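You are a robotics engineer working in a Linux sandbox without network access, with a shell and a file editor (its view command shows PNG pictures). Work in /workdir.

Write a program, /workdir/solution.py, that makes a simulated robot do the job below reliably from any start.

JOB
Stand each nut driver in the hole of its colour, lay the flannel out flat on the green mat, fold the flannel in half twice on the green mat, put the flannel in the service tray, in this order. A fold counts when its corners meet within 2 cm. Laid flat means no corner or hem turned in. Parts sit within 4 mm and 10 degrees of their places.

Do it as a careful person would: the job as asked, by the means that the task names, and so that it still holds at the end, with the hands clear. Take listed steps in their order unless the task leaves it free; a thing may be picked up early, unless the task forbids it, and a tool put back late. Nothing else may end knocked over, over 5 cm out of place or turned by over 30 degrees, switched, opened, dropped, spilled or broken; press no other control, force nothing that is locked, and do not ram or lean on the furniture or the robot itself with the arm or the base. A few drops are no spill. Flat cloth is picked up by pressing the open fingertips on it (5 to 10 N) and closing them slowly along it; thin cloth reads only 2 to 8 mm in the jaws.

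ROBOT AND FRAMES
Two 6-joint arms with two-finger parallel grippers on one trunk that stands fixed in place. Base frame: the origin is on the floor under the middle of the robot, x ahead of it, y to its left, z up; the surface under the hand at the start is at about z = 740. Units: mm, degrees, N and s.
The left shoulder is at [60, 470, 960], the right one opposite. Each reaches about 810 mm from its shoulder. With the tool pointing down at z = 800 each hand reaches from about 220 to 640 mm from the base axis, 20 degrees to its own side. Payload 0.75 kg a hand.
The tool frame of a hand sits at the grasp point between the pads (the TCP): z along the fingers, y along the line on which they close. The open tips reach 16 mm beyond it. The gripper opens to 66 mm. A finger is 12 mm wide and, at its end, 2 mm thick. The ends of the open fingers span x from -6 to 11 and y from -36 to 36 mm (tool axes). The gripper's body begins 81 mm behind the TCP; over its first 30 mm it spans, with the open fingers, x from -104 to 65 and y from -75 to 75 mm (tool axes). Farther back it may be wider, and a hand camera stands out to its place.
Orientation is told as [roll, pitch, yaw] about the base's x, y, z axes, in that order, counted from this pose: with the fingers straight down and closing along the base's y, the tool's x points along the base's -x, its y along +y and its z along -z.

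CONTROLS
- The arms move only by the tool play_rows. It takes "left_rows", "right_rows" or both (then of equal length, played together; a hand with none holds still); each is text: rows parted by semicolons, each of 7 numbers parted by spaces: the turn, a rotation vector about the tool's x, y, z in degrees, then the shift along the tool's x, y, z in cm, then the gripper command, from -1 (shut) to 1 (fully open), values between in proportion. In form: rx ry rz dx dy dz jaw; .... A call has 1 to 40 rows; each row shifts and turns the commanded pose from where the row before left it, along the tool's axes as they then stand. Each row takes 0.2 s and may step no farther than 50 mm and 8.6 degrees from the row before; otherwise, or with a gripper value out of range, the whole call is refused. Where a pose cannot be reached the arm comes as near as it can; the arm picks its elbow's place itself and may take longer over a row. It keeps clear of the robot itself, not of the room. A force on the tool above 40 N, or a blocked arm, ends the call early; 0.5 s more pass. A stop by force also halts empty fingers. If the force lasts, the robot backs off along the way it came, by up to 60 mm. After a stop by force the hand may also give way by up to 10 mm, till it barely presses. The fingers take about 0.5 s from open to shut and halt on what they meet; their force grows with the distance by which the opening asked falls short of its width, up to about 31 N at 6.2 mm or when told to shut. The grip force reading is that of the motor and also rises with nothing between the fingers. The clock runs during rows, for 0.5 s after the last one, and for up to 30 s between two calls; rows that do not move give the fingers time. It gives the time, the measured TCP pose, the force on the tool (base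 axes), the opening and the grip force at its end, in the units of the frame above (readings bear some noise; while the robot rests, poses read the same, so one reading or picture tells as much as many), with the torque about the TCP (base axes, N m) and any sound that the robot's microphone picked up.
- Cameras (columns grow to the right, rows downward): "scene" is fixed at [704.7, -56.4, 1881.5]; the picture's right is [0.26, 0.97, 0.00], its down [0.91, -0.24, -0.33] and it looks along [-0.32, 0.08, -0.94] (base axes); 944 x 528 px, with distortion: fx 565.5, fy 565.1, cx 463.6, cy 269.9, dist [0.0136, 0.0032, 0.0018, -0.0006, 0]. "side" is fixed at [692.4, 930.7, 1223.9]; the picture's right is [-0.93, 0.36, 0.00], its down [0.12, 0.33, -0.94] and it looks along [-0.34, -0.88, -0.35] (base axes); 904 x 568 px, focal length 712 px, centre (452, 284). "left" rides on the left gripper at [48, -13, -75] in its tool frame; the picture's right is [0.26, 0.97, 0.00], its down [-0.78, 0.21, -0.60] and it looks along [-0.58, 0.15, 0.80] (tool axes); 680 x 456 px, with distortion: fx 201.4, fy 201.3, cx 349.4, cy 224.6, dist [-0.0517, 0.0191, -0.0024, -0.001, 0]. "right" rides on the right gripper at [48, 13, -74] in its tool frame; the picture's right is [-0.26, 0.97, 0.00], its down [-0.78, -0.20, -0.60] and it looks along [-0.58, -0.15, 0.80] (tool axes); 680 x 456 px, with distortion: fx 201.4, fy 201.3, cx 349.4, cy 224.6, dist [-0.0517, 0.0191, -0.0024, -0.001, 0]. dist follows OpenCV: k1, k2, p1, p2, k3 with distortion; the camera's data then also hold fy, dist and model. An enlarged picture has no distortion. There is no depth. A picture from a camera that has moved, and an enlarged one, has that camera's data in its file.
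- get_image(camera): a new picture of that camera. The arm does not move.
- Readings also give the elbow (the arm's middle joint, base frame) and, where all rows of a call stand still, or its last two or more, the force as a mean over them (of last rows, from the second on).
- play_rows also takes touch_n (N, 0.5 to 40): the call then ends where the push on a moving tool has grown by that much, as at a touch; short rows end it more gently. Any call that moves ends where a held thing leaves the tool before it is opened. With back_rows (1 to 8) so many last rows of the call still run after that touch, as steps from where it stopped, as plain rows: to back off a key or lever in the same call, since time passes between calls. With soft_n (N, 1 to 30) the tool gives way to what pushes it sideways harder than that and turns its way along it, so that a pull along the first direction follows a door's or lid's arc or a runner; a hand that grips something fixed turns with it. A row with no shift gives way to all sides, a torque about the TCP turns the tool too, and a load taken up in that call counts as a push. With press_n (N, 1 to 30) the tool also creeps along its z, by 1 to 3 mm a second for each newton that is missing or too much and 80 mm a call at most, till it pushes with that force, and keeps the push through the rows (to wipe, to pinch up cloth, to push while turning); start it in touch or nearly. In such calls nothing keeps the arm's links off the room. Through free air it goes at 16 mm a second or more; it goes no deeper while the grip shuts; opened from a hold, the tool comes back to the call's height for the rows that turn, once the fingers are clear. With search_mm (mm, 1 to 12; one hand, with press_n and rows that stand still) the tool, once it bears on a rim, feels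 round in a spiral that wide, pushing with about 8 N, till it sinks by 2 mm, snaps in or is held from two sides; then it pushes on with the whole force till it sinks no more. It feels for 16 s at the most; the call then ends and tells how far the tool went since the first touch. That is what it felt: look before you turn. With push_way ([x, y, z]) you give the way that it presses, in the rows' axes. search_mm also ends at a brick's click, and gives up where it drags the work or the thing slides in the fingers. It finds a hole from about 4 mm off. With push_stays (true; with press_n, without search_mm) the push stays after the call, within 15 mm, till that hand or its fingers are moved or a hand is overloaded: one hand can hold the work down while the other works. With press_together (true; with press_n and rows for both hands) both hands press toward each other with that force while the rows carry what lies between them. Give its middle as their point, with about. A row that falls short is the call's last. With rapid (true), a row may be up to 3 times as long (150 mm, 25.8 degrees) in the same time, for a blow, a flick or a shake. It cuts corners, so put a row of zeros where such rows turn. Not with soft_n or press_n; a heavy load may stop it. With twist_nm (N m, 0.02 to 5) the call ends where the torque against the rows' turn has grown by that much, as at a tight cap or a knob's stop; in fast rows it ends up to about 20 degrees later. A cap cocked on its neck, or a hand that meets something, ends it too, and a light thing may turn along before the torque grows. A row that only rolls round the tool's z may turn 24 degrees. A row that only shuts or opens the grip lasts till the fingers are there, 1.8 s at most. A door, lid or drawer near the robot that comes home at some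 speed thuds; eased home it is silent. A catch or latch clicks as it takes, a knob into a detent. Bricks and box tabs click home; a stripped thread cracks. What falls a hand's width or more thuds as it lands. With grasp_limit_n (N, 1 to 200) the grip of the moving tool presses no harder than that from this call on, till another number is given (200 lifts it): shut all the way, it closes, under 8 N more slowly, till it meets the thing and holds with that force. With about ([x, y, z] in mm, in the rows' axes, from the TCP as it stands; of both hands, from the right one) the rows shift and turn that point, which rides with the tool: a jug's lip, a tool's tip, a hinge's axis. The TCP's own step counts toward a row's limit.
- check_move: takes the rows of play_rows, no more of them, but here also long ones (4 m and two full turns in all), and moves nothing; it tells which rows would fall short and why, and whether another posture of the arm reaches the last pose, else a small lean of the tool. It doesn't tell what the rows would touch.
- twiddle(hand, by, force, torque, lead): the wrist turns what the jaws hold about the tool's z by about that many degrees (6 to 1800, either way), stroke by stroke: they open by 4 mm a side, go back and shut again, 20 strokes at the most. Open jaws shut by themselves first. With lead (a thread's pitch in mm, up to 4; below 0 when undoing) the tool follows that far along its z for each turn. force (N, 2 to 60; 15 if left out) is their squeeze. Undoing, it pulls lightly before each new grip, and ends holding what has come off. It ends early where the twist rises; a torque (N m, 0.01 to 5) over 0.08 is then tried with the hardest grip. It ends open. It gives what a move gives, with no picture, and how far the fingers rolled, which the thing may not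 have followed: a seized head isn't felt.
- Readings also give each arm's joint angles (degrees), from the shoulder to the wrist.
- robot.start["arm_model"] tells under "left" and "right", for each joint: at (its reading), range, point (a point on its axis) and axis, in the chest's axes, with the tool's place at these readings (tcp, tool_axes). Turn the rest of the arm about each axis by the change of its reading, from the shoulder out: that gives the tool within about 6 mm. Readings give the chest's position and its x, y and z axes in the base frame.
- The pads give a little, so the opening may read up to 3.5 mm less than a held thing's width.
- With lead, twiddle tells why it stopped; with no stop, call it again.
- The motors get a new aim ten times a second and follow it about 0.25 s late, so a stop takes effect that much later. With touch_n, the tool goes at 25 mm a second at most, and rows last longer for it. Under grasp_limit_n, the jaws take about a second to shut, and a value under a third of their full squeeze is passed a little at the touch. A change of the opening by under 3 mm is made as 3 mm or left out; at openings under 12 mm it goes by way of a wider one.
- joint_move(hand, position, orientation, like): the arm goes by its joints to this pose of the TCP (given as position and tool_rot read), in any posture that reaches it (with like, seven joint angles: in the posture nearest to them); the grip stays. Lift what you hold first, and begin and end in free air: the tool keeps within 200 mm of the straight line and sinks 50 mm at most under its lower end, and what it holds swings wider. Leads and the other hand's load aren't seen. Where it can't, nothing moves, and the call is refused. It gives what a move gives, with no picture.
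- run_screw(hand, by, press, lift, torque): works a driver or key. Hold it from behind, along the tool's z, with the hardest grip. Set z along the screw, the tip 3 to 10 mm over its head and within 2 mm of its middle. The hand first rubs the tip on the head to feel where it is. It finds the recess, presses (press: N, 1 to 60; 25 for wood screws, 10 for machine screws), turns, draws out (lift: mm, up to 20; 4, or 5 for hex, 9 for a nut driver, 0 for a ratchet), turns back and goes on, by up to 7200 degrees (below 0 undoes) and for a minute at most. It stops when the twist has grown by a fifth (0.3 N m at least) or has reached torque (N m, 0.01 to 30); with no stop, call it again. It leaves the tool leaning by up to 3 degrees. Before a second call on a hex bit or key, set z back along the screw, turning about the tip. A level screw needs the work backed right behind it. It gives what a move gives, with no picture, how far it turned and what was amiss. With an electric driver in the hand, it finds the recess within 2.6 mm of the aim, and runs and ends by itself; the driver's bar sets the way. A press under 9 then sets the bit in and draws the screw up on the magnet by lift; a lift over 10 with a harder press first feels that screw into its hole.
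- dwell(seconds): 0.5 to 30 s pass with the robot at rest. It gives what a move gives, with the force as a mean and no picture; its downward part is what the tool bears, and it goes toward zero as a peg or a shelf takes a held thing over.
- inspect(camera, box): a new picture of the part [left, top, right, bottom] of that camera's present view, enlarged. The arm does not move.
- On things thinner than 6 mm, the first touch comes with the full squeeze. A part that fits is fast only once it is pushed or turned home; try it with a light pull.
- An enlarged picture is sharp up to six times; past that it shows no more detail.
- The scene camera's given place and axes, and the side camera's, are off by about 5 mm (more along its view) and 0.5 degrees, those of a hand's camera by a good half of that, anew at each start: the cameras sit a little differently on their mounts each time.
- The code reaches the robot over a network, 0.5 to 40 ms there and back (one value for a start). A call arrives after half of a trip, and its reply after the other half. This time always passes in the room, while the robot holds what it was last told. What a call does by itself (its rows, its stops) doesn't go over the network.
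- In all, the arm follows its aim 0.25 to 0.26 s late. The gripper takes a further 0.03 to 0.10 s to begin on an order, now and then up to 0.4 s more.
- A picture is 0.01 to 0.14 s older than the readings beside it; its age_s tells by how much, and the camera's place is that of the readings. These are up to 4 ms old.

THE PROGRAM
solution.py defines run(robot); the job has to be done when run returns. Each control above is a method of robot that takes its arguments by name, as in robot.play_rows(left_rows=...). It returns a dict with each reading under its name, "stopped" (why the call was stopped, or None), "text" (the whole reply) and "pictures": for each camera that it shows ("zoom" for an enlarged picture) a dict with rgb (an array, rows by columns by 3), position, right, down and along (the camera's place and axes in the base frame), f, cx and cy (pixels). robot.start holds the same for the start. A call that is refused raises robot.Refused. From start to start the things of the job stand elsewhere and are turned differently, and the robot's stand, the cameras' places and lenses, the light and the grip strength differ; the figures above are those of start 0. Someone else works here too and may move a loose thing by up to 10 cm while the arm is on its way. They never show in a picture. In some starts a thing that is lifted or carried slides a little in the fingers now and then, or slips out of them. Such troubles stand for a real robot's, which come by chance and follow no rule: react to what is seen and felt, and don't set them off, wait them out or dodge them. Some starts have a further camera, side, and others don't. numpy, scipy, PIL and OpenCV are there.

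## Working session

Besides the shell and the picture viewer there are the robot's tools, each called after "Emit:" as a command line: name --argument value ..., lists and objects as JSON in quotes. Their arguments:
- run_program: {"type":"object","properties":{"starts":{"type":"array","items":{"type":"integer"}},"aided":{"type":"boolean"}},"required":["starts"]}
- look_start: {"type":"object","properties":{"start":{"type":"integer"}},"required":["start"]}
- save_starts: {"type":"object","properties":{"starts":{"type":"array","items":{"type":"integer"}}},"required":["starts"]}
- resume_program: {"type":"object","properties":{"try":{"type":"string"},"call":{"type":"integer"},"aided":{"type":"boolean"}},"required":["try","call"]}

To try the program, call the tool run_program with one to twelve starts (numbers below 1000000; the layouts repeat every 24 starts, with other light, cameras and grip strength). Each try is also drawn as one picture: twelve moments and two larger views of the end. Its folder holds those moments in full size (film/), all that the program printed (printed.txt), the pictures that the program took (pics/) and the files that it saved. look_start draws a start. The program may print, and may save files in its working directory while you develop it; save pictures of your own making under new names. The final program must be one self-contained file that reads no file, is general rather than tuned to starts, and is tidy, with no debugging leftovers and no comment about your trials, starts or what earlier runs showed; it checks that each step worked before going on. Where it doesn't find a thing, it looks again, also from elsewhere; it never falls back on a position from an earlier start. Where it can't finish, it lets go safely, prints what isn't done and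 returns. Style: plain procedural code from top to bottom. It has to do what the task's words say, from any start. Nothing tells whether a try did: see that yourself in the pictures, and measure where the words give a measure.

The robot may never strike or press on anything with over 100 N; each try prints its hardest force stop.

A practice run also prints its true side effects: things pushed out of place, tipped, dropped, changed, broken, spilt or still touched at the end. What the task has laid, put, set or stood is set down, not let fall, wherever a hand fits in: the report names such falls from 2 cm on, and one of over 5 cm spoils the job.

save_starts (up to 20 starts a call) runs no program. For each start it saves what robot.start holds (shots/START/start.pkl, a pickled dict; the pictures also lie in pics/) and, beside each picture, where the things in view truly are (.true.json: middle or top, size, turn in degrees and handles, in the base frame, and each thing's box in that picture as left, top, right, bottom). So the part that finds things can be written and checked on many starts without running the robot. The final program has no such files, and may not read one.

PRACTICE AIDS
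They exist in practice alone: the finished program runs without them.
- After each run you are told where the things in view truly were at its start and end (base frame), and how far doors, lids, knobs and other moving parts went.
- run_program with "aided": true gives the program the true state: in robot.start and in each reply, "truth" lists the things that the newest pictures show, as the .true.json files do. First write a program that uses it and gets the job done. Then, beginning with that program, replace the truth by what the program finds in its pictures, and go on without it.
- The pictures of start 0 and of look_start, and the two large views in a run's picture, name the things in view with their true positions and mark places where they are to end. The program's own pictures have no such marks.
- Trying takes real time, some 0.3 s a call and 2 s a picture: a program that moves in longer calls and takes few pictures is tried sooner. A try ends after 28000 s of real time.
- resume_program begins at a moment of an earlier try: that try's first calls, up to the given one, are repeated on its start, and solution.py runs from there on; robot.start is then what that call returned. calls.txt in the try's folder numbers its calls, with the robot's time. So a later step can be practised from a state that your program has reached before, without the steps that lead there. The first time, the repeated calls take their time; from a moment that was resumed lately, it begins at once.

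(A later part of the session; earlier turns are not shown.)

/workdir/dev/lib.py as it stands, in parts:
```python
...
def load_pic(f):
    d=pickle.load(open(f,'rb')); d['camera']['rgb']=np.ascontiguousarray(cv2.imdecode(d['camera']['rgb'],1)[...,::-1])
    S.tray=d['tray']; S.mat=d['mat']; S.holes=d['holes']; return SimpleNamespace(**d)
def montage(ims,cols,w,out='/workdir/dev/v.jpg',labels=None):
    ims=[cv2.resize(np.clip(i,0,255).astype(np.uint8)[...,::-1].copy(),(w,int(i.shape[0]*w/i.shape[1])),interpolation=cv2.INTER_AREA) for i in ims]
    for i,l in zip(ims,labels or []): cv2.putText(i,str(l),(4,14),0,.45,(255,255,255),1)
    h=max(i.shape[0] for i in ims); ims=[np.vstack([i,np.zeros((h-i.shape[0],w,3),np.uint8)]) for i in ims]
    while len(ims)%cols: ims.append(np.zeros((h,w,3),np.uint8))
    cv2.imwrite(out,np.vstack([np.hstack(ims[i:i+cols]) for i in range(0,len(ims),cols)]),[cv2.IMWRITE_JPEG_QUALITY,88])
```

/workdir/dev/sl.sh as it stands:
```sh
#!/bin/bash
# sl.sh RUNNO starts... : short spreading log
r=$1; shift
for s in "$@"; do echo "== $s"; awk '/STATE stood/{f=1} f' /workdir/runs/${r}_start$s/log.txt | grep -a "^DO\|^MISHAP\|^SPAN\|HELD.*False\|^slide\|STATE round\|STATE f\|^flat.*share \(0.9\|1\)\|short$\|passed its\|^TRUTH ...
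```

Emit:
run_program --starts '[13,8,11,4,29,12,31,38,42,44]' --aided true

```text
start 13: the program ran to its end; ended at 730 s after 478 calls; force stops 0; side effects: none; picture: runs/074_start13/film.png
truly, at the start (base frame, mm): service tray middle [413.0, 282.0, 769.0], turned -90.0 degrees; red nut driver middle [394.0, 213.0, 756.0], turned -90.0 degrees; orange nut driver middle [393.0, 397.0, 756.0], turned -90.0 degrees; yellow nut driver middle [393.0, 167.0, 756.0], turned -90.0 degrees; green nut driver middle [393.0, 305.0, 756.0], turned -90.0 degrees; blue nut driver middle [394.0, 351.0, 756.0], turned -90.0 degrees; black nut driver middle [393.0, 259.0, 756.0], turned -90.0 degrees; flannel middle [381.0, -86.0, 763.0], its own corners [[461.0, -87.0, 746.0], [399.0, -189.0, 742.0], [301.0, -181.0, 741.0], [421.0, 21.0, 743.0]], 19% lying open; green mat top [440.0, -128.0, 740.0], turned -90.0 degrees; service tray top [392.0, 282.0, 746.0], turned -90.0 degrees; folded blue work t-shirt middle [464.0, 621.0, 769.0], turned -89.0 degrees
truly, at the end (base frame, mm): service tray middle [413.0, 282.0, 769.0], turned -90.0 degrees; red nut driver middle [533.0, 413.0, 813.0], turned 102.0 degrees; orange nut driver middle [533.0, 359.0, 813.0], turned 99.0 degrees; yellow nut driver middle [534.0, 307.0, 813.0], turned 91.0 degrees; green nut driver middle [533.0, 255.0, 813.0], turned 89.0 degrees; blue nut driver middle [533.0, 203.0, 813.0], turned 64.0 degrees; black nut driver middle [533.0, 152.0, 813.0], turned 90.0 degrees; flannel middle [464.0, -173.0, 745.0], its own corners [[554.0, -355.0, 744.0], [481.0, -34.0, 744.0], [322.0, 26.0, 760.0], [359.0, -316.0, 745.0]], 74% lying open; green mat top [440.0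, -128.0, 740.0], turned -90.0 degrees; service tray top [392.0, 282.0, 746.0], turned -90.0 degrees; folded blue work t-shirt middle [464.0, 621.0, 769.0], turned -89.0 degrees; folded blue work t-shirt middle [481.0, 626.0, 749.0], turned -91.0 degrees
EXC Trouble('the flannel could not be laid flat')

start 8: the program ran to its end; ended at 715 s after 447 calls; force stops 0; side effects: none; picture: runs/074_start8/film.png
truly, at the start (base frame, mm): service tray middle [463.0, 232.0, 769.0], turned -90.0 degrees; red nut driver middle [444.0, 163.0, 756.0], turned -90.0 degrees; orange nut driver middle [443.0, 347.0, 756.0], turned -90.0 degrees; yellow nut driver middle [443.0, 117.0, 756.0], turned -90.0 degrees; green nut driver middle [443.0, 255.0, 756.0], turned -90.0 degrees; blue nut driver middle [444.0, 301.0, 756.0], turned -90.0 degrees; black nut driver middle [443.0, 209.0, 756.0], turned -90.0 degrees; flannel middle [479.0, -121.0, 759.0], its own corners [[552.0, -134.0, 743.0], [471.0, -233.0, 744.0], [365.0, -175.0, 741.0], [553.0, -3.0, 741.0]], 21% lying open; green mat top [490.0, -178.0, 740.0], turned -90.0 degrees; service tray top [442.0, 232.0, 746.0], turned -90.0 degrees
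truly, at the end (base frame, mm): service tray middle [463.0, 232.0, 769.0], turned -90.0 degrees; red nut driver middle [584.0, 362.0, 813.0], turned 90.0 degrees; orange nut driver middle [583.0, 309.0, 813.0], turned 90.0 degrees; yellow nut driver middle [583.0, 258.0, 813.0], turned 90.0 degrees; green nut driver middle [582.0, 204.0, 813.0], turned 92.0 degrees; blue nut driver middle [583.0, 154.0, 813.0], turned 91.0 degrees; black nut driver middle [583.0, 103.0, 813.0], turned 91.0 degrees; flannel middle [466.0, -226.0, 744.0], its own corners [[301.0, -32.0, 741.0], [331.0, -419.0, 748.0], [613.0, -361.0, 741.0], [590.0, -92.0, 741.0]], 79% lying open; green mat top [490.0, -178.0, 740.0], turned -90.0 degrees; service tray top [442.0, 232.0, 746.0], turned -90.0 degrees; folded blue work t-shirt middle [514.0, 571.0, 769.0], turned -89.0 degrees; folded blue work t-shirt middle [531.0, 576.0, 749.0], turned -91.0 degrees
EXC Trouble('the flannel could not be laid flat')

start 11: the program ran to its end; ended at 728 s after 443 calls; force stops 0; side effects: none; picture: runs/074_start11/film.png
truly, at the start (base frame, mm): service tray middle [413.0, 82.0, 769.0], turned -90.0 degrees; red nut driver middle [394.0, 13.0, 756.0], turned -90.0 degrees; orange nut driver middle [393.0, 197.0, 756.0], turned -90.0 degrees; yellow nut driver middle [393.0, -33.0, 756.0], turned -90.0 degrees; green nut driver middle [393.0, 105.0, 756.0], turned -90.0 degrees; blue nut driver middle [394.0, 151.0, 756.0], turned -90.0 degrees; black nut driver middle [393.0, 59.0, 756.0], turned -90.0 degrees; flannel middle [431.0, -303.0, 761.0], its own corners [[500.0, -315.0, 743.0], [447.0, -417.0, 741.0], [337.0, -341.0, 741.0], [514.0, -183.0, 741.0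]], 19% lying open; service tray top [392.0, 82.0, 746.0], turned -90.0 degrees; folded blue work t-shirt middle [464.0, 421.0, 769.0], turned -89.0 degrees; folded blue work t-shirt middle [481.0, 426.0, 749.0], turned -91.0 degrees
truly, at the end (base frame, mm): service tray middle [413.0, 82.0, 769.0], turned -90.0 degrees; red nut driver middle [535.0, 211.0, 813.0], turned 90.0 degrees; orange nut driver middle [534.0, 159.0, 813.0], turned 92.0 degrees; yellow nut driver middle [534.0, 109.0, 813.0], turned 91.0 degrees; green nut driver middle [532.0, 56.0, 813.0], turned 119.0 degrees; blue nut driver middle [533.0, 4.0, 813.0], turned 86.0 degrees; black nut driver middle [533.0, -47.0, 813.0], turned 64.0 degrees; flannel middle [475.0, -318.0, 745.0], its own corners [[415.0, -84.0, 753.0], [294.0, -451.0, 741.0], [518.0, -551.0, 763.0], [505.0, -192.0, 742.0]], 66% lying open; green mat top [440.0, -328.0, 740.0], turned -90.0 degrees; service tray top [392.0, 82.0, 746.0], turned -90.0 degrees; folded blue work t-shirt middle [464.0, 421.0, 769.0], turned -89.0 degrees; folded blue work t-shirt middle [481.0, 426.0, 749.0], turned -91.0 degrees
EXC Trouble('the flannel could not be laid flat')

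start 4: the program ran to its end; ended at 736 s after 502 calls; force stops 0; side effects: none; picture: runs/074_start4/film.png
truly, at the start (base frame, mm): service tray middle [463.0, 332.0, 769.0], turned -90.0 degrees; red nut driver middle [444.0, 263.0, 756.0], turned -90.0 degrees; orange nut driver middle [443.0, 447.0, 756.0], turned -90.0 degrees; yellow nut driver middle [443.0, 217.0, 756.0], turned -90.0 degrees; green nut driver middle [443.0, 355.0, 756.0], turned -90.0 degrees; blue nut driver middle [444.0, 401.0, 756.0], turned -90.0 degrees; black nut driver middle [443.0, 309.0, 756.0], turned -90.0 degrees; flannel middle [479.0, -73.0, 763.0], its own corners [[553.0, -80.0, 750.0], [492.0, -187.0, 745.0], [387.0, -140.0, 741.0], [514.0, -8.0, 741.0]], 17% lying open; green mat top [490.0, -78.0, 740.0], turned -90.0 degrees; service tray top [442.0, 332.0, 746.0], turned -90.0 degrees
truly, at the end (base frame, mm): service tray middle [463.0, 332.0, 769.0], turned -90.0 degrees; red nut driver middle [584.0, 463.0, 813.0], turned 117.0 degrees; orange nut driver middle [584.0, 410.0, 813.0], turned 107.0 degrees; yellow nut driver middle [584.0, 357.0, 813.0], turned 90.0 degrees; green nut driver middle [582.0, 306.0, 813.0], turned 91.0 degrees; blue nut driver middle [582.0, 253.0, 813.0], turned 91.0 degrees; black nut driver middle [583.0, 201.0, 813.0], turned 82.0 degrees; flannel middle [425.0, -223.0, 765.0], its own corners [[313.0, -274.0, 743.0], [503.0, -192.0, 743.0], [441.0, -78.0, 747.0], [473.0, -211.0, 741.0]], 20% lying open; green mat top [490.0, -78.0, 740.0], turned -90.0 degrees; service tray top [442.0, 332.0, 746.0], turned -90.0 degrees; folded blue work t-shirt middle [514.0, 671.0, 769.0], turned -89.0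 degrees; folded blue work t-shirt middle [531.0, 676.0, 749.0], turned -91.0 degrees
EXC Trouble('the flannel could not be laid flat')

start 29: the program ran to its end; ended at 704 s after 416 calls; force stops 0; side effects: none; picture: runs/074_start29/film.png
truly, at the start (base frame, mm): service tray middle [513.0, 232.0, 769.0], turned -90.0 degrees; red nut driver middle [494.0, 163.0, 756.0], turned -90.0 degrees; orange nut driver middle [493.0, 347.0, 756.0], turned -90.0 degrees; yellow nut driver middle [493.0, 117.0, 756.0], turned -90.0 degrees; green nut driver middle [493.0, 255.0, 756.0], turned -90.0 degrees; blue nut driver middle [494.0, 301.0, 756.0], turned -90.0 degrees; black nut driver middle [493.0, 209.0, 756.0], turned -90.0 degrees; flannel middle [542.0, -197.0, 764.0], its own corners [[618.0, -202.0, 741.0], [539.0, -300.0, 741.0], [455.0, -277.0, 743.0], [613.0, -91.0, 741.0]], 19% lying open; service tray top [492.0, 232.0, 746.0], turned -90.0 degrees
truly, at the end (base frame, mm): service tray middle [513.0, 232.0, 769.0], turned -90.0 degrees; red nut driver middle [633.0, 363.0, 813.0], turned 90.0 degrees; orange nut driver middle [633.0, 310.0, 813.0], turned 91.0 degrees; yellow nut driver middle [634.0, 257.0, 813.0], turned 90.0 degrees; green nut driver middle [633.0, 207.0, 813.0], turned 89.0 degrees; blue nut driver middle [633.0, 155.0, 813.0], turned 89.0 degrees; black nut driver middle [633.0, 102.0, 813.0], turned 90.0 degrees; flannel middle [557.0, -159.0, 742.0], its own corners [[401.0, 37.0, 747.0], [405.0, -342.0, 741.0], [644.0, -355.0, 743.0], [624.0, 16.0, 742.0]], 83% lying open; green mat top [540.0, -178.0, 740.0], turned -90.0 degrees; service tray top [492.0, 232.0, 746.0], turned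 -90.0 degrees; folded blue work t-shirt middle [564.0, 571.0, 769.0], turned -89.0 degrees; folded blue work t-shirt middle [581.0, 576.0, 749.0], turned -91.0 degrees
EXC Trouble('the flannel could not be laid flat')

start 12: the program ran to its end; ended at 709 s after 448 calls; force stops 0; side effects: none; picture: runs/074_start12/film.png
truly, at the start (base frame, mm): service tray middle [413.0, 182.0, 769.0], turned -90.0 degrees; red nut driver middle [394.0, 113.0, 756.0], turned -90.0 degrees; orange nut driver middle [393.0, 297.0, 756.0], turned -90.0 degrees; yellow nut driver middle [393.0, 67.0, 756.0], turned -90.0 degrees; green nut driver middle [393.0, 205.0, 756.0], turned -90.0 degrees; blue nut driver middle [394.0, 251.0, 756.0], turned -90.0 degrees; black nut driver middle [393.0, 159.0, 756.0], turned -90.0 degrees; flannel middle [454.0, -164.0, 763.0], its own corners [[527.0, -182.0, 741.0], [456.0, -276.0, 741.0], [347.0, -226.0, 741.0], [518.0, -74.0, 741.0]], 19% lying open; green mat top [440.0, -228.0, 740.0], turned -90.0 degrees; service tray top [392.0, 182.0, 746.0], turned -90.0 degrees
truly, at the end (base frame, mm): service tray middle [413.0, 182.0, 769.0], turned -90.0 degrees; red nut driver middle [533.0, 312.0, 813.0], turned 90.0 degrees; orange nut driver middle [533.0, 260.0, 813.0], turned 90.0 degrees; yellow nut driver middle [532.0, 206.0, 813.0], turned 89.0 degrees; green nut driver middle [534.0, 155.0, 813.0], turned 103.0 degrees; blue nut driver middle [533.0, 105.0, 813.0], turned 91.0 degrees; black nut driver middle [533.0, 52.0, 813.0], turned 88.0 degrees; flannel middle [379.0, -330.0, 759.0], its own corners [[410.0, -198.0, 741.0], [368.0, -215.0, 773.0], [375.0, -431.0, 741.0], [420.0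, -320.0, 741.0]], 27% lying open; green mat top [440.0, -228.0, 740.0], turned -90.0 degrees; service tray top [392.0, 182.0, 746.0], turned -90.0 degrees; folded blue work t-shirt middle [464.0, 521.0, 769.0], turned -89.0 degrees; folded blue work t-shirt middle [481.0, 526.0, 749.0], turned -91.0 degrees
EXC Trouble('the flannel could not be laid flat')

start 31: the program ran to its end; ended at 709 s after 435 calls; force stops 0; side effects: none; picture: runs/074_start31/film.png
truly, at the start (base frame, mm): service tray middle [563.0, 232.0, 769.0], turned -90.0 degrees; red nut driver middle [544.0, 163.0, 756.0], turned -90.0 degrees; orange nut driver middle [543.0, 347.0, 756.0], turned -90.0 degrees; yellow nut driver middle [543.0, 117.0, 756.0], turned -90.0 degrees; green nut driver middle [543.0, 255.0, 756.0], turned -90.0 degrees; blue nut driver middle [544.0, 301.0, 756.0], turned -90.0 degrees; black nut driver middle [543.0, 209.0, 756.0], turned -90.0 degrees; flannel middle [482.0, -147.0, 761.0], its own corners [[569.0, -154.0, 754.0], [513.0, -261.0, 742.0], [412.0, -246.0, 741.0], [516.0, -48.0, 741.0]], 21% lying open; green mat top [590.0, -178.0, 740.0], turned -90.0 degrees; service tray top [542.0, 232.0, 746.0], turned -90.0 degrees
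truly, at the end (base frame, mm): service tray middle [563.0, 232.0, 769.0], turned -90.0 degrees; red nut driver middle [683.0, 360.0, 813.0], turned 90.0 degrees; orange nut driver middle [683.0, 309.0, 813.0], turned 103.0 degrees; yellow nut driver middle [683.0, 256.0, 813.0], turned 91.0 degrees; green nut driver middle [682.0, 206.0, 813.0], turned 90.0 degrees; blue nut driver middle [682.0, 154.0, 813.0], turned 89.0 degrees; black nut driver middle [685.0, 102.0, 813.0], turned 81.0 degrees; flannel middle [632.0, -150.0, 745.0], its own corners [[672.0, -350.0, 742.0], [656.0, 29.0, 746.0], [519.0, 53.0, 747.0], [509.0, -341.0, 741.0]], 60% lying open; green mat top [590.0, -178.0, 740.0], turned -90.0 degrees; service tray top [542.0, 232.0, 746.0], turned -90.0 degrees; folded blue work t-shirt middle [614.0, 571.0, 769.0], turned -89.0 degrees
EXC Trouble('the flannel could not be laid flat')

start 38: the program ran to its end; ended at 701 s after 444 calls; force stops 0; side effects: none; picture: runs/074_start38/film.png
truly, at the start (base frame, mm): service tray middle [363.0, 432.0, 769.0], turned -90.0 degrees; red nut driver middle [344.0, 363.0, 756.0], turned -90.0 degrees; orange nut driver middle [343.0, 547.0, 756.0], turned -90.0 degrees; yellow nut driver middle [343.0, 317.0, 756.0], turned -90.0 degrees; green nut driver middle [343.0, 455.0, 756.0], turned -90.0 degrees; blue nut driver middle [344.0, 501.0, 756.0], turned -90.0 degrees; black nut driver middle [343.0, 409.0, 756.0], turned -90.0 degrees; flannel middle [311.0, 74.0, 761.0], its own corners [[391.0, 57.0, 741.0], [316.0, -38.0, 742.0], [217.0, -1.0, 741.0], [365.0, 175.0, 741.0]], 20% lying open; green mat top [390.0, 22.0, 740.0], turned -90.0 degrees; service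 tray top [342.0, 432.0, 746.0], turned -90.0 degrees
truly, at the end (base frame, mm): service tray middle [363.0, 432.0, 769.0], turned -90.0 degrees; red nut driver middle [482.0, 562.0, 813.0], turned 90.0 degrees; orange nut driver middle [483.0, 508.0, 813.0], turned 108.0 degrees; yellow nut driver middle [485.0, 458.0, 813.0], turned 76.0 degrees; green nut driver middle [485.0, 406.0, 813.0], turned 96.0 degrees; blue nut driver middle [484.0, 354.0, 813.0], turned 91.0 degrees; black nut driver middle [485.0, 301.0, 813.0], turned 93.0 degrees; flannel middle [412.0, 7.0, 741.0], its own corners [[273.0, 208.0, 741.0], [237.0, -182.0, 744.0], [571.0, -194.0, 741.0], [580.0, 197.0, 751.0]], 99% lying open; green mat top [390.0, 22.0, 740.0], turned -90.0 degrees; service tray top [342.0, 432.0, 746.0], turned -90.0 degrees; folded blue work t-shirt middle [414.0, 771.0, 769.0], turned -89.0 degrees; folded blue work t-shirt middle [431.0, 776.0, 749.0], turned -91.0 degrees
EXC Trouble('the flannel could not be laid flat')

start 42: the program ran to its end; ended at 735 s after 489 calls; force stops 0; side effects: none; picture: runs/074_start42/film.png
truly, at the start (base frame, mm): service tray middle [463.0, 132.0, 769.0], turned -90.0 degrees; red nut driver middle [444.0, 63.0, 756.0], turned -90.0 degrees; orange nut driver middle [443.0, 247.0, 756.0], turned -90.0 degrees; yellow nut driver middle [443.0, 17.0, 756.0], turned -90.0 degrees; green nut driver middle [443.0, 155.0, 756.0], turned -90.0 degrees; blue nut driver middle [444.0, 201.0, 756.0], turned -90.0 degrees; black nut driver middle [443.0, 109.0, 756.0], turned -90.0 degrees; flannel middle [480.0, -239.0, 760.0], its own corners [[552.0, -243.0, 749.0], [490.0, -348.0,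 742.0], [416.0, -321.0, 741.0], [529.0, -154.0, 741.0]], 18% lying open; green mat top [490.0, -278.0, 740.0], turned -90.0 degrees; service tray top [442.0, 132.0, 746.0], turned -90.0 degrees
truly, at the end (base frame, mm): service tray middle [463.0, 132.0, 769.0], turned -90.0 degrees; red nut driver middle [583.0, 262.0, 813.0], turned 90.0 degrees; orange nut driver middle [584.0, 209.0, 813.0], turned 89.0 degrees; yellow nut driver middle [583.0, 157.0, 813.0], turned 89.0 degrees; green nut driver middle [584.0, 106.0, 813.0], turned 91.0 degrees; blue nut driver middle [583.0, 53.0, 813.0], turned 88.0 degrees; black nut driver middle [584.0, 2.0, 813.0], turned 69.0 degrees; flannel middle [590.0, -239.0, 747.0], its own corners [[507.0, -126.0, 741.0], [578.0, -469.0, 741.0], [428.0, -306.0, 750.0], [681.0, -19.0, 751.0]], 48% lying open; green mat top [490.0, -278.0, 740.0], turned -90.0 degrees; service tray top [442.0, 132.0, 746.0], turned -90.0 degrees; folded blue work t-shirt middle [514.0, 471.0, 769.0], turned -89.0 degrees; folded blue work t-shirt middle [531.0, 476.0, 749.0], turned -91.0 degrees
EXC Trouble('the flannel could not be laid flat')

start 44: the program ran to its end; ended at 731 s after 475 calls; force stops 0; side effects: none; picture: runs/074_start44/film.png
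truly, at the start (base frame, mm): service tray middle [413.0, 132.0, 769.0], turned -90.0 degrees; red nut driver middle [394.0, 63.0, 756.0], turned -90.0 degrees; orange nut driver middle [393.0, 247.0, 756.0], turned -90.0 degrees; yellow nut driver middle [393.0, 17.0, 756.0], turned -90.0 degrees; green nut driver middle [393.0, 155.0, 756.0], turned -90.0 degrees; blue nut driver middle [394.0, 201.0, 756.0], turned -90.0 degrees; black nut driver middle [393.0, 109.0, 756.0], turned -90.0 degrees; flannel middle [436.0, -191.0, 760.0], its own corners [[512.0, -189.0, 749.0], [458.0, -301.0, 748.0], [345.0, -271.0, 741.0], [474.0, -127.0, 742.0]], 18% lying open; green mat top [440.0, -278.0, 740.0], turned -90.0 degrees; service tray top [392.0, 132.0, 746.0], turned -90.0 degrees
truly, at the end (base frame, mm): service tray middle [413.0, 132.0, 769.0], turned -90.0 degrees; red nut driver middle [535.0, 260.0, 813.0], turned 90.0 degrees; orange nut driver middle [534.0, 209.0, 813.0], turned 91.0 degrees; yellow nut driver middle [533.0, 157.0, 813.0], turned 90.0 degrees; green nut driver middle [533.0, 106.0, 813.0], turned 91.0 degrees; blue nut driver middle [533.0, 53.0, 813.0], turned 123.0 degrees; black nut driver middle [534.0, 1.0, 813.0], turned 78.0 degrees; flannel middle [444.0, -258.0, 742.0], its own corners [[293.0, -59.0, 744.0], [291.0, -449.0, 741.0], [518.0, -456.0, 743.0], [549.0, -79.0, 744.0]], 84% lying open; green mat top [440.0, -278.0, 740.0], turned -90.0 degrees; service tray top [392.0, 132.0, 746.0], turned -90.0 degrees; folded blue work t-shirt middle [464.0, 471.0, 769.0], turned -89.0 degrees; folded blue work t-shirt middle [481.0, 476.0, 749.0], turned -91.0 degrees
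EXC Trouble('the flannel could not be laid flat')
```

```bash
cd /workdir; dev/sl.sh 074 13 8 11 4 29 12 31 38 42 44; cat dev/rounds.py; python3 dev/rounds.py 074 190 13 8 11 4 29 12 31 38 42 44
```

```text
== 13
#30@267;open_up;#60@374;open_up;#92@481;open_up;#122@591;open_up;SPAN 346;#130@659;open_up;SPAN 333;#136@729;
== 8
#30@263;open_up;HELD hem False 0.0 lean 135;#64@389;open_up;SPAN 338;#70@460;open_up;SPAN 328;#79@563;lay_out;SPAN 373;#81@617;open_up;HELD hem False 0.0 lean 135;SPAN 343;#99@714;
== 11
#43@305;open_up;SPAN 304;#53@384;lay_away;slide [-30. 38.3] 0.0 ('right', ([ 342. , -218.3]), 0);SPAN 303;#57@444;lay_away;SPAN 277;#59@491;open_up;SPAN 320;#67@583;lay_out;slide [-94.7 23.7] 0.0 ('right', ([ 392. , -244.1]), 0);slide [37.1 0. ] 0.0 ('right', ([ 293.5, -414.4]), 0);MISHAP the flannel does not hang between the hands;#73@659;open_up;SPAN 366;#79@727;
== 4
#37@277;open_up;#67@384;open_up;#97@486;open_up;SPAN 330;#121@587;lay_out;MISHAP the flannel does not hang between the hands;#123@629;open_up;#153@735;
== 29
#38@285;open_up;SPAN 362;#45@356;lay_away;SPAN 288;#47@402;lay_out;MISHAP the flannel does not hang between the hands;#49@449;open_up;SPAN 340;#55@520;lay_out;SPAN 387;#57@568;flat? [ 0.2 -4.6 2.6 11.1] dent 4.7 [ 8.8 10. 10. 3.9] share 1.017 off -26;lay_away;SPAN 385;#59@611;flat? [ 2.4 22.7 24.7 17.3] dent 17.0 [ 0. 10. 4.1 9.3] share 0.941 off -32;lay_out;SPAN 362;#61@658;flat? [ 0.9 20. 0.9 13.5] dent 2.2 [ 0. 10. 4.1 7.3] share 1.009 off -13;lay_away;SPAN 364;#63@704;
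== 12
#33@287;open_up;SPAN 332;#64@406;lay_away;SPAN 267;#66@454;open_up;SPAN 362;#77@527;lay_away;slide [-152.4 -29.5] 0.0 ('right', ([ 457.9, -100.7]), 0);MISHAP the flannel does not hang between the hands;#81@598;open_up;#111@708;
== 31
#31@263;open_up;short@289;SPAN 329;#42@339;open_up;SPAN 328;#54@418;lay_out;SPAN 378;#56@467;flat? [-5.6 25. 37.3 24. ] dent 4.8 [9.9 8.3 0. 9.7] share 0.943 off 16;lay_away;slide [38.7 2.8] 0.0 ('right', ([425.5, -21.4]), 8);SPAN 378;#60@528;lay_out;SPAN 379;#62@575;flat? [-2.2 19.4 1.4 12.4] dent 5.7 [10. 8.4 6.5 10. ] share 0.967 off -15;lay_away;SPAN 381;#64@620;lay_out;SPAN 376;#66@666;lay_away;SPAN 371;#68@708;
== 38
#31@281;open_up;short@369;SPAN 366;#59@397;lay_out;MISHAP the flannel does not hang between the hands;#61@441;open_up;short@518;SPAN 396;#81@548;lay_out;slide [-113.1 -41.9] 0.0 ('left', ([414. , 165.3]), 0);SPAN 394;#85@613;flat? [-2.4 11.6 33.7 19.2] dent 2.6 [8.4 9.5 0. 9.8] share 0.982 off -2;lay_away;SPAN 385;#87@654;lay_out;SPAN 377;#89@701;flat? [-2.2 -1. -0.2 23.6] dent 3.9 [ 9.5 10. 10. 9.5] share 0.996 off -8;
== 42
#31@279;open_up;#61@387;open_up;#91@490;open_up;#122@599;open_up;short@705;SPAN 391;#149@735;
== 44
#42@296;open_up;short@381;#72@397;open_up;SPAN 366;#87@481;open_up;SPAN 377;#93@557;open_up;short@610;SPAN 342;#106@636;lay_out;SPAN 345;#108@686;flat? [ 9.5 42.4 3.8 16.6] dent 24.2 [ 5.1 9.6 10. 9.6] share 0.928 off -13;lay_away;SPAN 367;#110@730;
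# rounds.py RUNNO w starts... : top views of the rounds, one row per start
exec(open('/workdir/dev/lib.py').read())
r,w=sys.argv[1],int(sys.argv[2]); rows=[]; cols=1900//w
for s in sys.argv[3:]:
    d='/workdir/runs/%s_start%s/'%(r,s); ns=sorted(int(os.path.basename(f)[5:-4]) for f in glob.glob(d+'round*.pkl'))
    fs=[d+'v%03d.jpg'%n for n in ns][1:]; ims=[(cv2.imread(f)[65:-65,65:-50,::-1],s+' '+f[-7:-4]) for f in fs if os.path.exists(f)]
    if os.environ.get('PACK') is None:
        while len(ims)%cols: ims.append((np.zeros_like(ims[0][0]),''))
    rows+=ims
montage([i for i,_ in rows],cols,w,labels=[l for _,l in rows])
```

View /workdir/dev/v.jpg

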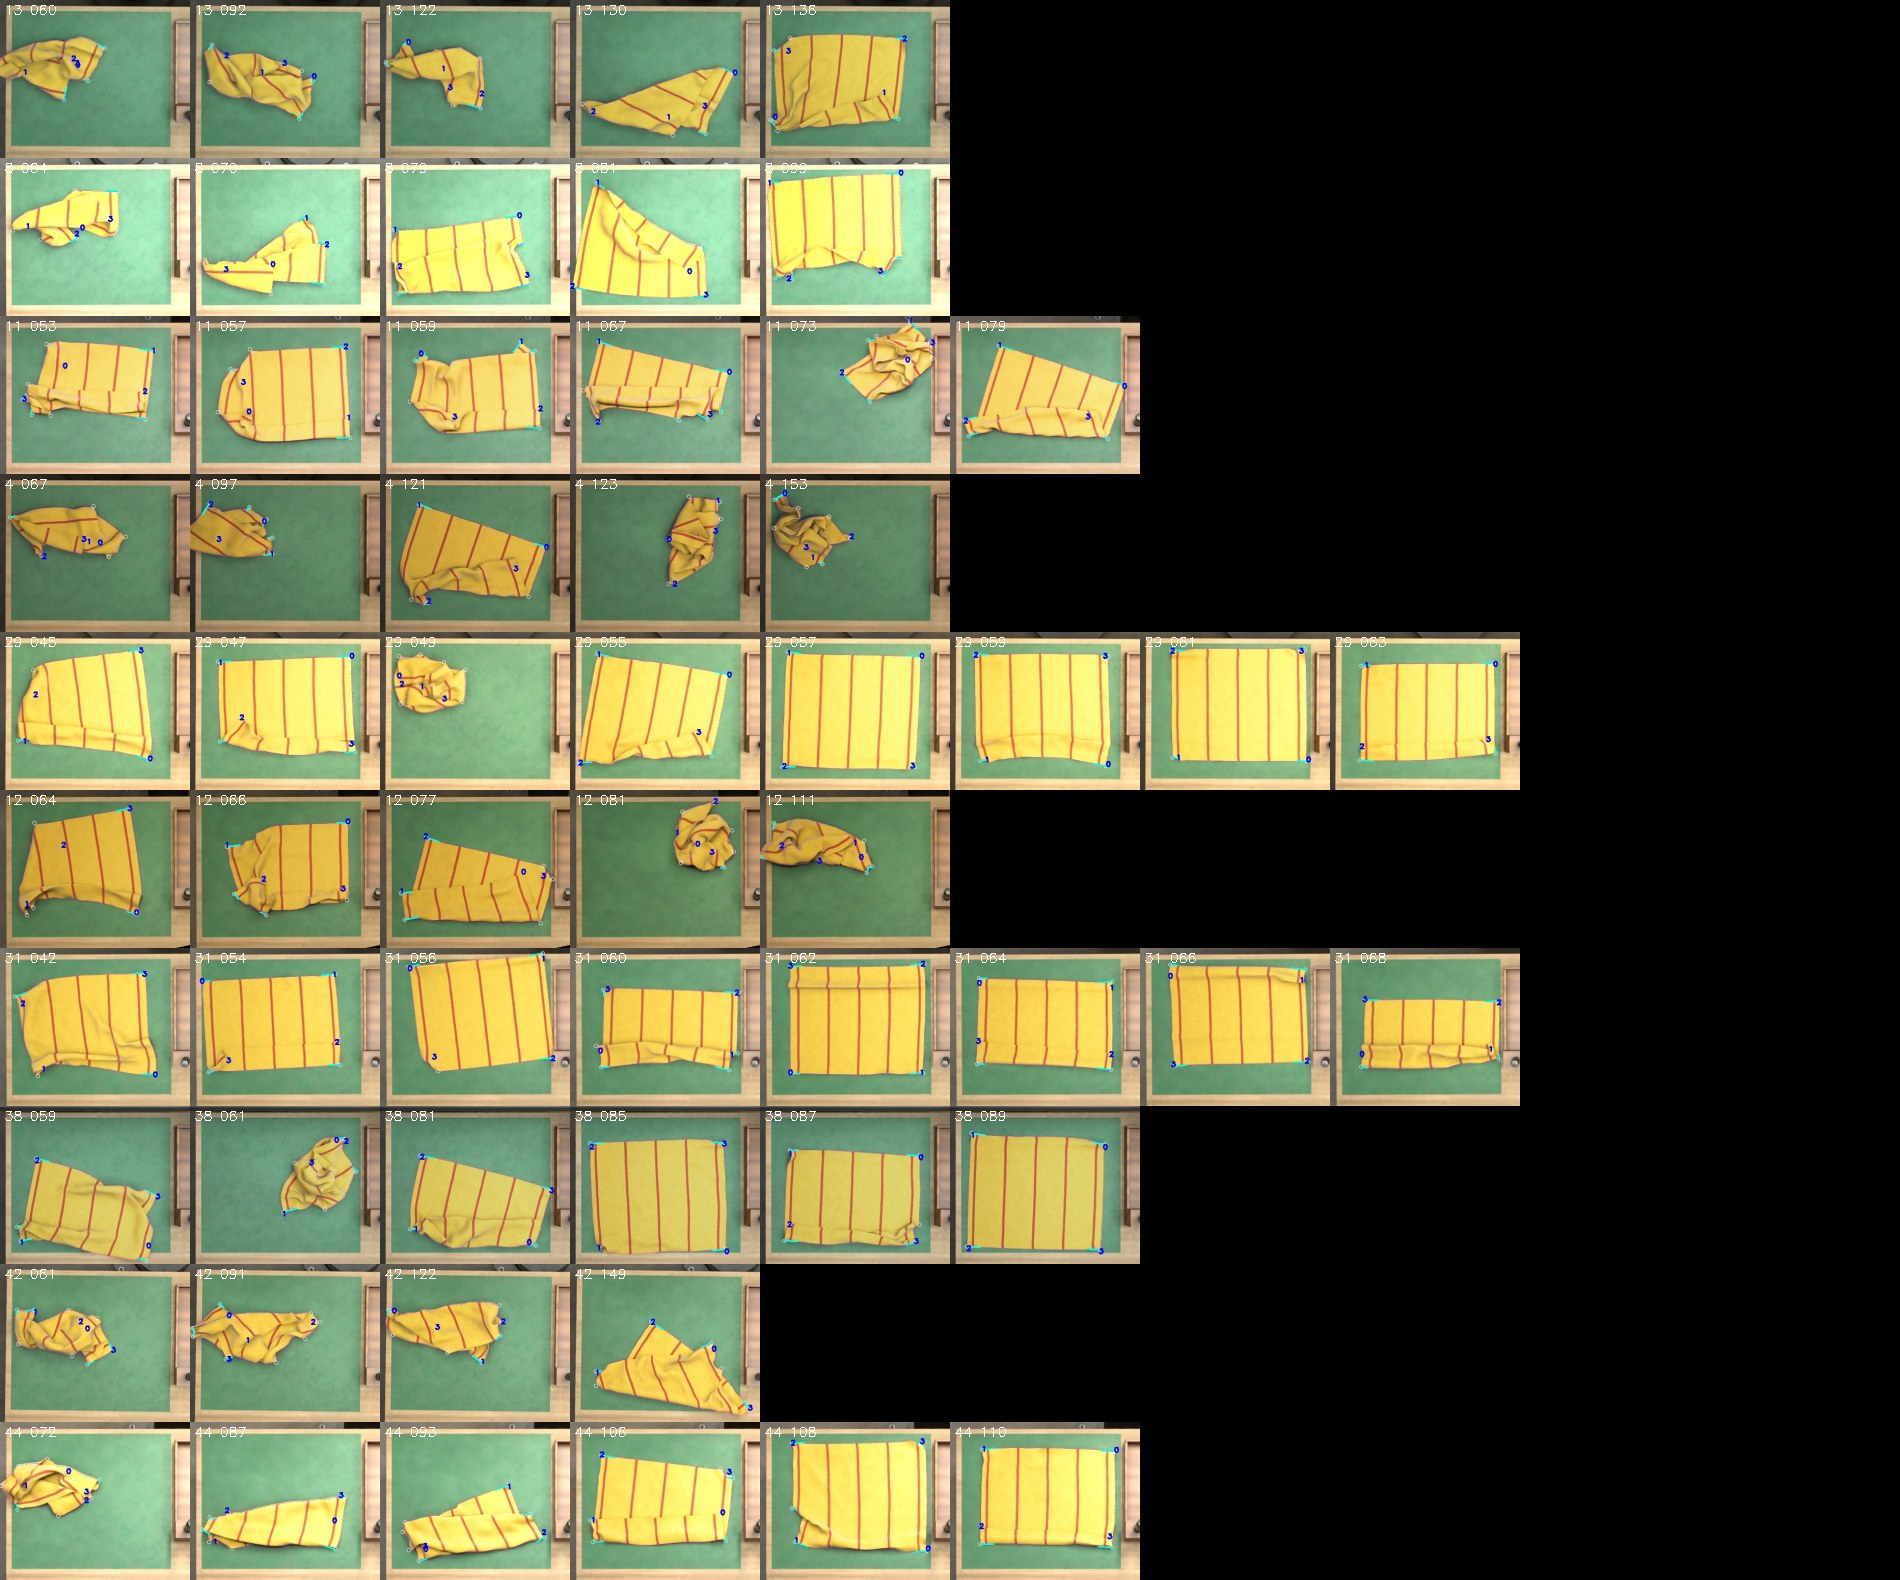

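```bash
cd /workdir; cat src/i_hanging_sight.py; for s in 13 4 42; do echo == $s; awk '/STATE stood/{f=1} f' runs/074_start$s/log.txt | grep -a "^take\|^GRIP \|^HELD\|^hem\|^DO\|^TRUTH" | sed 's/array//g' | cut -c1-200 | head -32; done
```

```text
# ---------------------------------------------------------------- seeing the hanging flannel

def upright_view(camera, top, facing):
    """The picture laid on an upright plane under a place: colours and places, indexed by depth and width."""
    depths, widths = np.arange(210.0, 470.0), np.arange(-130.0, 130.0)
    places = top - depths[:, None, None] * UP + widths[:, None] * at_height(direction(facing - 90), 0)
    return cv2.GaussianBlur(sample(camera["rgb"].astype(np.float32), project(camera, places)), (0, 0), 1.5, sigmaY=0.8), places


def level_stripes(view):
    """Each red stripe that runs across a view between yellow cloth, as its row in every column or nan."""
    red, green, blue = np.moveaxis(view, -1, 0)
    hue = (green - blue) / np.maximum(red - blue, 0.3 * red + 3)
    beside = np.minimum(np.roll(hue, 9, 0), np.roll(hue, -9, 0))
    ridge = (beside - hue) * (beside > 0.5) * (red > blue + 8)
    labels, count = ndimage.label(ridge > 0.16)
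    stripes = []
    for label in range(1, count + 1):
        weights = (ridge - 0.15) * (labels == label)
        thickness = (weights > 0).sum(0)
        rows = np.arange(len(view)) @ weights / (weights.sum(0) + 1e-9)
        rows[(thickness < 3) | (thickness > 14)] = np.nan
        if np.isfinite(rows).sum() >= 22:
            stripes.append(rows)
    return stripes


def hem_contrast(view, rows):
    """How sharply the picture changes a hem's width below a stripe, in each column."""
    below = np.nan_to_num(rows)[:, None] + np.arange(8, 42)
    levels = np.log(sample(view, np.stack([np.broadcast_to(np.arange(len(rows))[:, None], below.shape), below], -1)) + 8)
    return np.abs(levels[:, 5:] - levels[:, :-5]).max((1, 2))


def crossing(origins, rays):
    """The points nearest to pairs of sight lines."""
    gap, cosine = origins[1] - origins[0], np.sum(rays[0] * rays[1], -1)
    return origins[0] + rays[0] * ((rays[0] @ gap - cosine * (rays[1] @ gap)) / (1 - cosine ** 2))[:, None]


def hem_spots(cameras, top, facing):
    """Spots on the stripe of a hem that hangs level before two cameras, one above the other."""
    views, places = zip(*(upright_view(camera, top, facing) for camera in cameras))
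    eyes, others, spots = [camera["position"] for camera in cameras], level_stripes(views[1]), []
    for rows in level_stripes(views[0]):
        curves = []
        for other in others:
            shared = np.flatnonzero(np.isfinite(rows + other))
            overlap = len(shared) / np.sum(np.isfinite(rows) | np.isfinite(other))
            if len(shared) >= 22 and overlap > 0.4:
                rays = [unit(places[0][0, shared] - found[shared, None] * UP - eye) for found, eye in zip((rows, other), eyes)]
                curve = ndimage.gaussian_filter1d(crossing(eyes, rays), 2.0, 0, mode="nearest")
                if np.median(length((curve - top)[:, :2])) < 125:
                    curves.append((overlap, shared, curve))
        if curves:
            _, shared, curve = max(curves, key=lambda match: match[0])
            contrast = hem_contrast(views[0], rows)[shared]
            for i in range(10, len(curve) - 10, 3):
                around = slice(max(0, i - 16), i + 17)
                way = unit(curve[around][-3:].mean(0) - curve[around][:3].mean(0))
                spots.append(SimpleNamespace(place=curve[i], depth=length(curve[i] - top), contrast=np.median(contrast[around]),
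                                             slope=abs(np.degrees(np.arcsin(way @ unit(curve[i] - top)))),
                                             slant=wrap(heading(way) - facing + 90), margin=min(i, len(curve) - i)))
    return spots
== 13
TRUTH [[461, -87, 746], [399, -189, 742], [301, -181, 741], [421, 21, 743]] {'top_z': 811.0, 'lies_open': 0.19}
DO open_up
take worth 0.79 cost 28
GRIP [('right', 17, 0, ([ 401.2, -167.5]), ([ 399. , -166.9,  744.4]), 6.2)]
HELD pinch [4.4]
TRUTH [[400, -170, 758], [422, -324, 756], [381, -182, 744], [395, -172, 744]] {'top_z': 807.0, 'lies_open': 0.27}
DO open_up
take worth 0.83 cost 28
GRIP [('right', 75, 0, ([ 475.2, -215.2]), ([ 476.7, -215.8,  742.6]), 3.0)]
HELD pinch [3.0]
hem [ 347.8 -149.  1091.6] depth 293 slope 11 slant 24 contrast 1.7
hem [ 376.9 -107.7 1095.4] depth 303 slope 4 slant 29 contrast 1.5
TRUTH [[433, -33, 741], [422, -187, 741], [372, -291, 741], [394, -121, 747]] {'top_z': 790.0, 'lies_open': 0.3}
DO open_up
take worth 0.38 cost 31
GRIP [('right', 53, 8, ([529.4, -73.3]), ([534.5, -70.2, 744. ]), 4.4)]
HELD pinch [2.3]
TRUTH [[333, -316, 745], [411, -212, 741], [485, -99, 742], [466, -193, 741]] {'top_z': 798.0, 'lies_open': 0.24}
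DO open_up
take worth 0.90 cost 29
GRIP [('right', -6, 0, ([ 511.3, -124.7]), ([ 512.4, -121.7,  742.7]), 3.5)]
HELD pinch [3.2]
hem [ 402.5 -124.8 1088.6] depth 313 slope 1 slant -6 contrast 2.1
hem [ 390.6 -121.9 1084.1] depth 317 slope 1 slant 11 contrast 2.0
hem [ 397.6 -125.4 1088.6] depth 312 slope 2 slant 5 contrast 2.0
hem [ 403.2 -125.6 1090.4] depth 311 slope 2 slant -7 contrast 2.0
HELD hem True 1.6 lean 135
TRUTH [[423, 86, 741], [553, -109, 741], [537, -331, 746], [521, -2, 744]] {'top_z': 779.0, 'lies_open': 0.37}
DO open_up
take worth 0.88 cost 32
GRIP [('right', 64, 20, ([442.3,  63.5]), ([448.4,  69.5, 743.3]), 2.1)]
HELD pinch [2.1]
== 4
TRUTH [[553, -80, 750], [492, -187, 745], [387, -140, 741], [514, -8, 741]] {'top_z': 818.0, 'lies_open': 0.17}
DO open_up
take worth 0.85 cost 29
GRIP [('right', 90, 0, ([ 409.3, -128.8]), ([ 411.9, -127.4,  743.6]), 6.2)]
HELD pinch [1.6]
TRUTH [[459, -52, 741], [456, -86, 741], [499, -218, 767], [448, -100, 777]] {'top_z': 778.0, 'lies_open': 0.27}
DO open_up
take worth 0.32 cost 29
GRIP [('right', 17, 0, ([ 388.1, -290. ]), ([ 386.4, -288.9,  744.1]), 15.9)]
HELD pinch [3.5]
TRUTH [[396, -129, 741], [492, -106, 742], [347, -287, 741], [449, -262, 741]] {'top_z': 793.0, 'lies_open': 0.24}
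DO open_up
take worth 0.76 cost 29
GRIP [('right', 40, 0, ([ 371.2, -293.6]), ([ 374.4, -293.2,  744.5]), 2.2)]
HELD pinch [2.2]
hem [ 418.6 -120.6 1059.2] depth 336 slope 9 slant 2 contrast 1.7
hem [ 419.8 -117.7 1057.6] depth 338 slope 13 slant -1 contrast 1.8
HELD hem True 1.6 lean 135
TRUTH [[473, 143, 741], [348, -233, 742], [632, -204, 760], [536, 53, 742]] {'top_z': 772.0, 'lies_open': 0.63}
DO lay_out
GRIP [('left', -108, 0, ([483.3, 126.6]), ([507.6, 115.8, 740.7]), 1.6), ('right', 73, 0, ([ 363.9, -232.1]), ([ 383.2, -231.1,  743.1]), 0.0)]
HELD sweep [1.6, 0.0]
TRUTH [[448, -55, 780], [335, 89, 745], [580, -39, 741], [425, 81, 741]] {'top_z': 793.0, 'lies_open': 0.21}
DO open_up
take worth 0.16 cost 18
GRIP [('right', 77, 0, ([440.3, -38.8]), ([440.2, -35.2, 746.3]), 7.3)]
HELD pinch [5.4]
TRUTH [[313, -274, 743], [503, -192, 743], [441, -78, 747], [473, -211, 741]] {'top_z': 828.0, 'lies_open': 0.2}
== 42
TRUTH [[552, -243, 749], [490, -348, 742], [416, -321, 741], [529, -154, 741]] {'top_z': 811.0, 'lies_open': 0.18}
DO open_up
take worth 0.86 cost 26
GRIP [('right', 15, 0, ([ 486.6, -327.6]), ([ 488.1, -327.9,  744.4]), 6.6)]
HELD pinch [6.4]
TRUTH [[447, -293, 745], [398, -445, 741], [427, -312, 749], [510, -216, 744]] {'top_z': 810.0, 'lies_open': 0.23}
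DO open_up
take worth 0.48 cost 30
GRIP [('right', 29, 0, ([ 509.7, -246.7]), ([ 513.8, -251.9,  743.1]), 1.1)]
HELD pinch [0.9]
TRUTH [[408, -435, 746], [482, -380, 741], [428, -188, 741], [537, -435, 759]] {'top_z': 786.0, 'lies_open': 0.3}
DO open_up
take worth 0.39 cost 31
GRIP [('right', -32, 0, ([ 459.9, -512.6]), ([ 461.6, -511.1,  744.1]), 7.3)]
HELD pinch [2.2]
hem [ 371.5 -107.6 1105.1] depth 292 slope 20 slant -7 contrast 0.5
TRUTH [[395, -509, 747], [545, -247, 758], [427, -188, 748], [443, -381, 745]] {'top_z': 797.0, 'lies_open': 0.3}
DO open_up
take worth 0.71 cost 31
GRIP [('right', -28, 0, ([ 521.9, -262. ]), ([ 526. , -264.1,  744.2]), 0.0)]
HELD pinch [0.0]
TRUTH [[405, -501, 748], [552, -237, 753], [426, -180, 743], [452, -371, 745]] {'top_z': 794.0, 'lies_open': 0.3}
take worth 0.75 cost 31
GRIP [('right', 62, 0, ([ 526.1, -234.5]), ([ 527.6, -234. ,  742.2]), 2.2)]
HELD pinch [2.2]
hem [ 316.9 -195.7 1064.4] depth 333 slope 3 slant -29 contrast 1.4
hem [ 307.1 -191.2 1064.4] depth 334 slope 8 slant -1 contrast 1.4
hem [ 307.8 -194.2 1065.3] depth 333 slope 7 slant -6 contrast 1.3
HELD hem True 2.4 lean 135
TRUTH [[507, -126, 741], [578, -469, 741], [428, -306, 750], [681, -19, 751]] {'top_z': 771.0, 'lies_open': 0.48}
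```

```bash
cd /workdir; cat > dev/t41.py <<'EOF'
exec(open('/workdir/dev/lib.py').read())
ims=[];labs=[]
for a in sys.argv[1:]:
    r,rng=a.split(':'); lo,hi,st=map(int,rng.split('-')); d='/workdir/runs/%s_start%s/'%tuple(r.split('_'))
    fs=[f for f in sorted(glob.glob(d+'c*_left.pkl')) if lo<=int(os.path.basename(f)[1:4])<=hi][::st]
    for f in fs: ims.append(load_pic(f).camera['rgb'][:,200:500]); labs.append(r[4:]+' '+os.path.basename(f)[:4])
montage(ims,int(os.environ.get('COLS',14)),int(os.environ.get('W',135)),labels=labs)
EOF
python3 dev/t41.py 074_13:31-59-2 074_13:61-90-2 074_4:38-66-2 074_4:68-96-2 074_42:32-60-2 074_42:62-90-2
```

```text
(no output)
```

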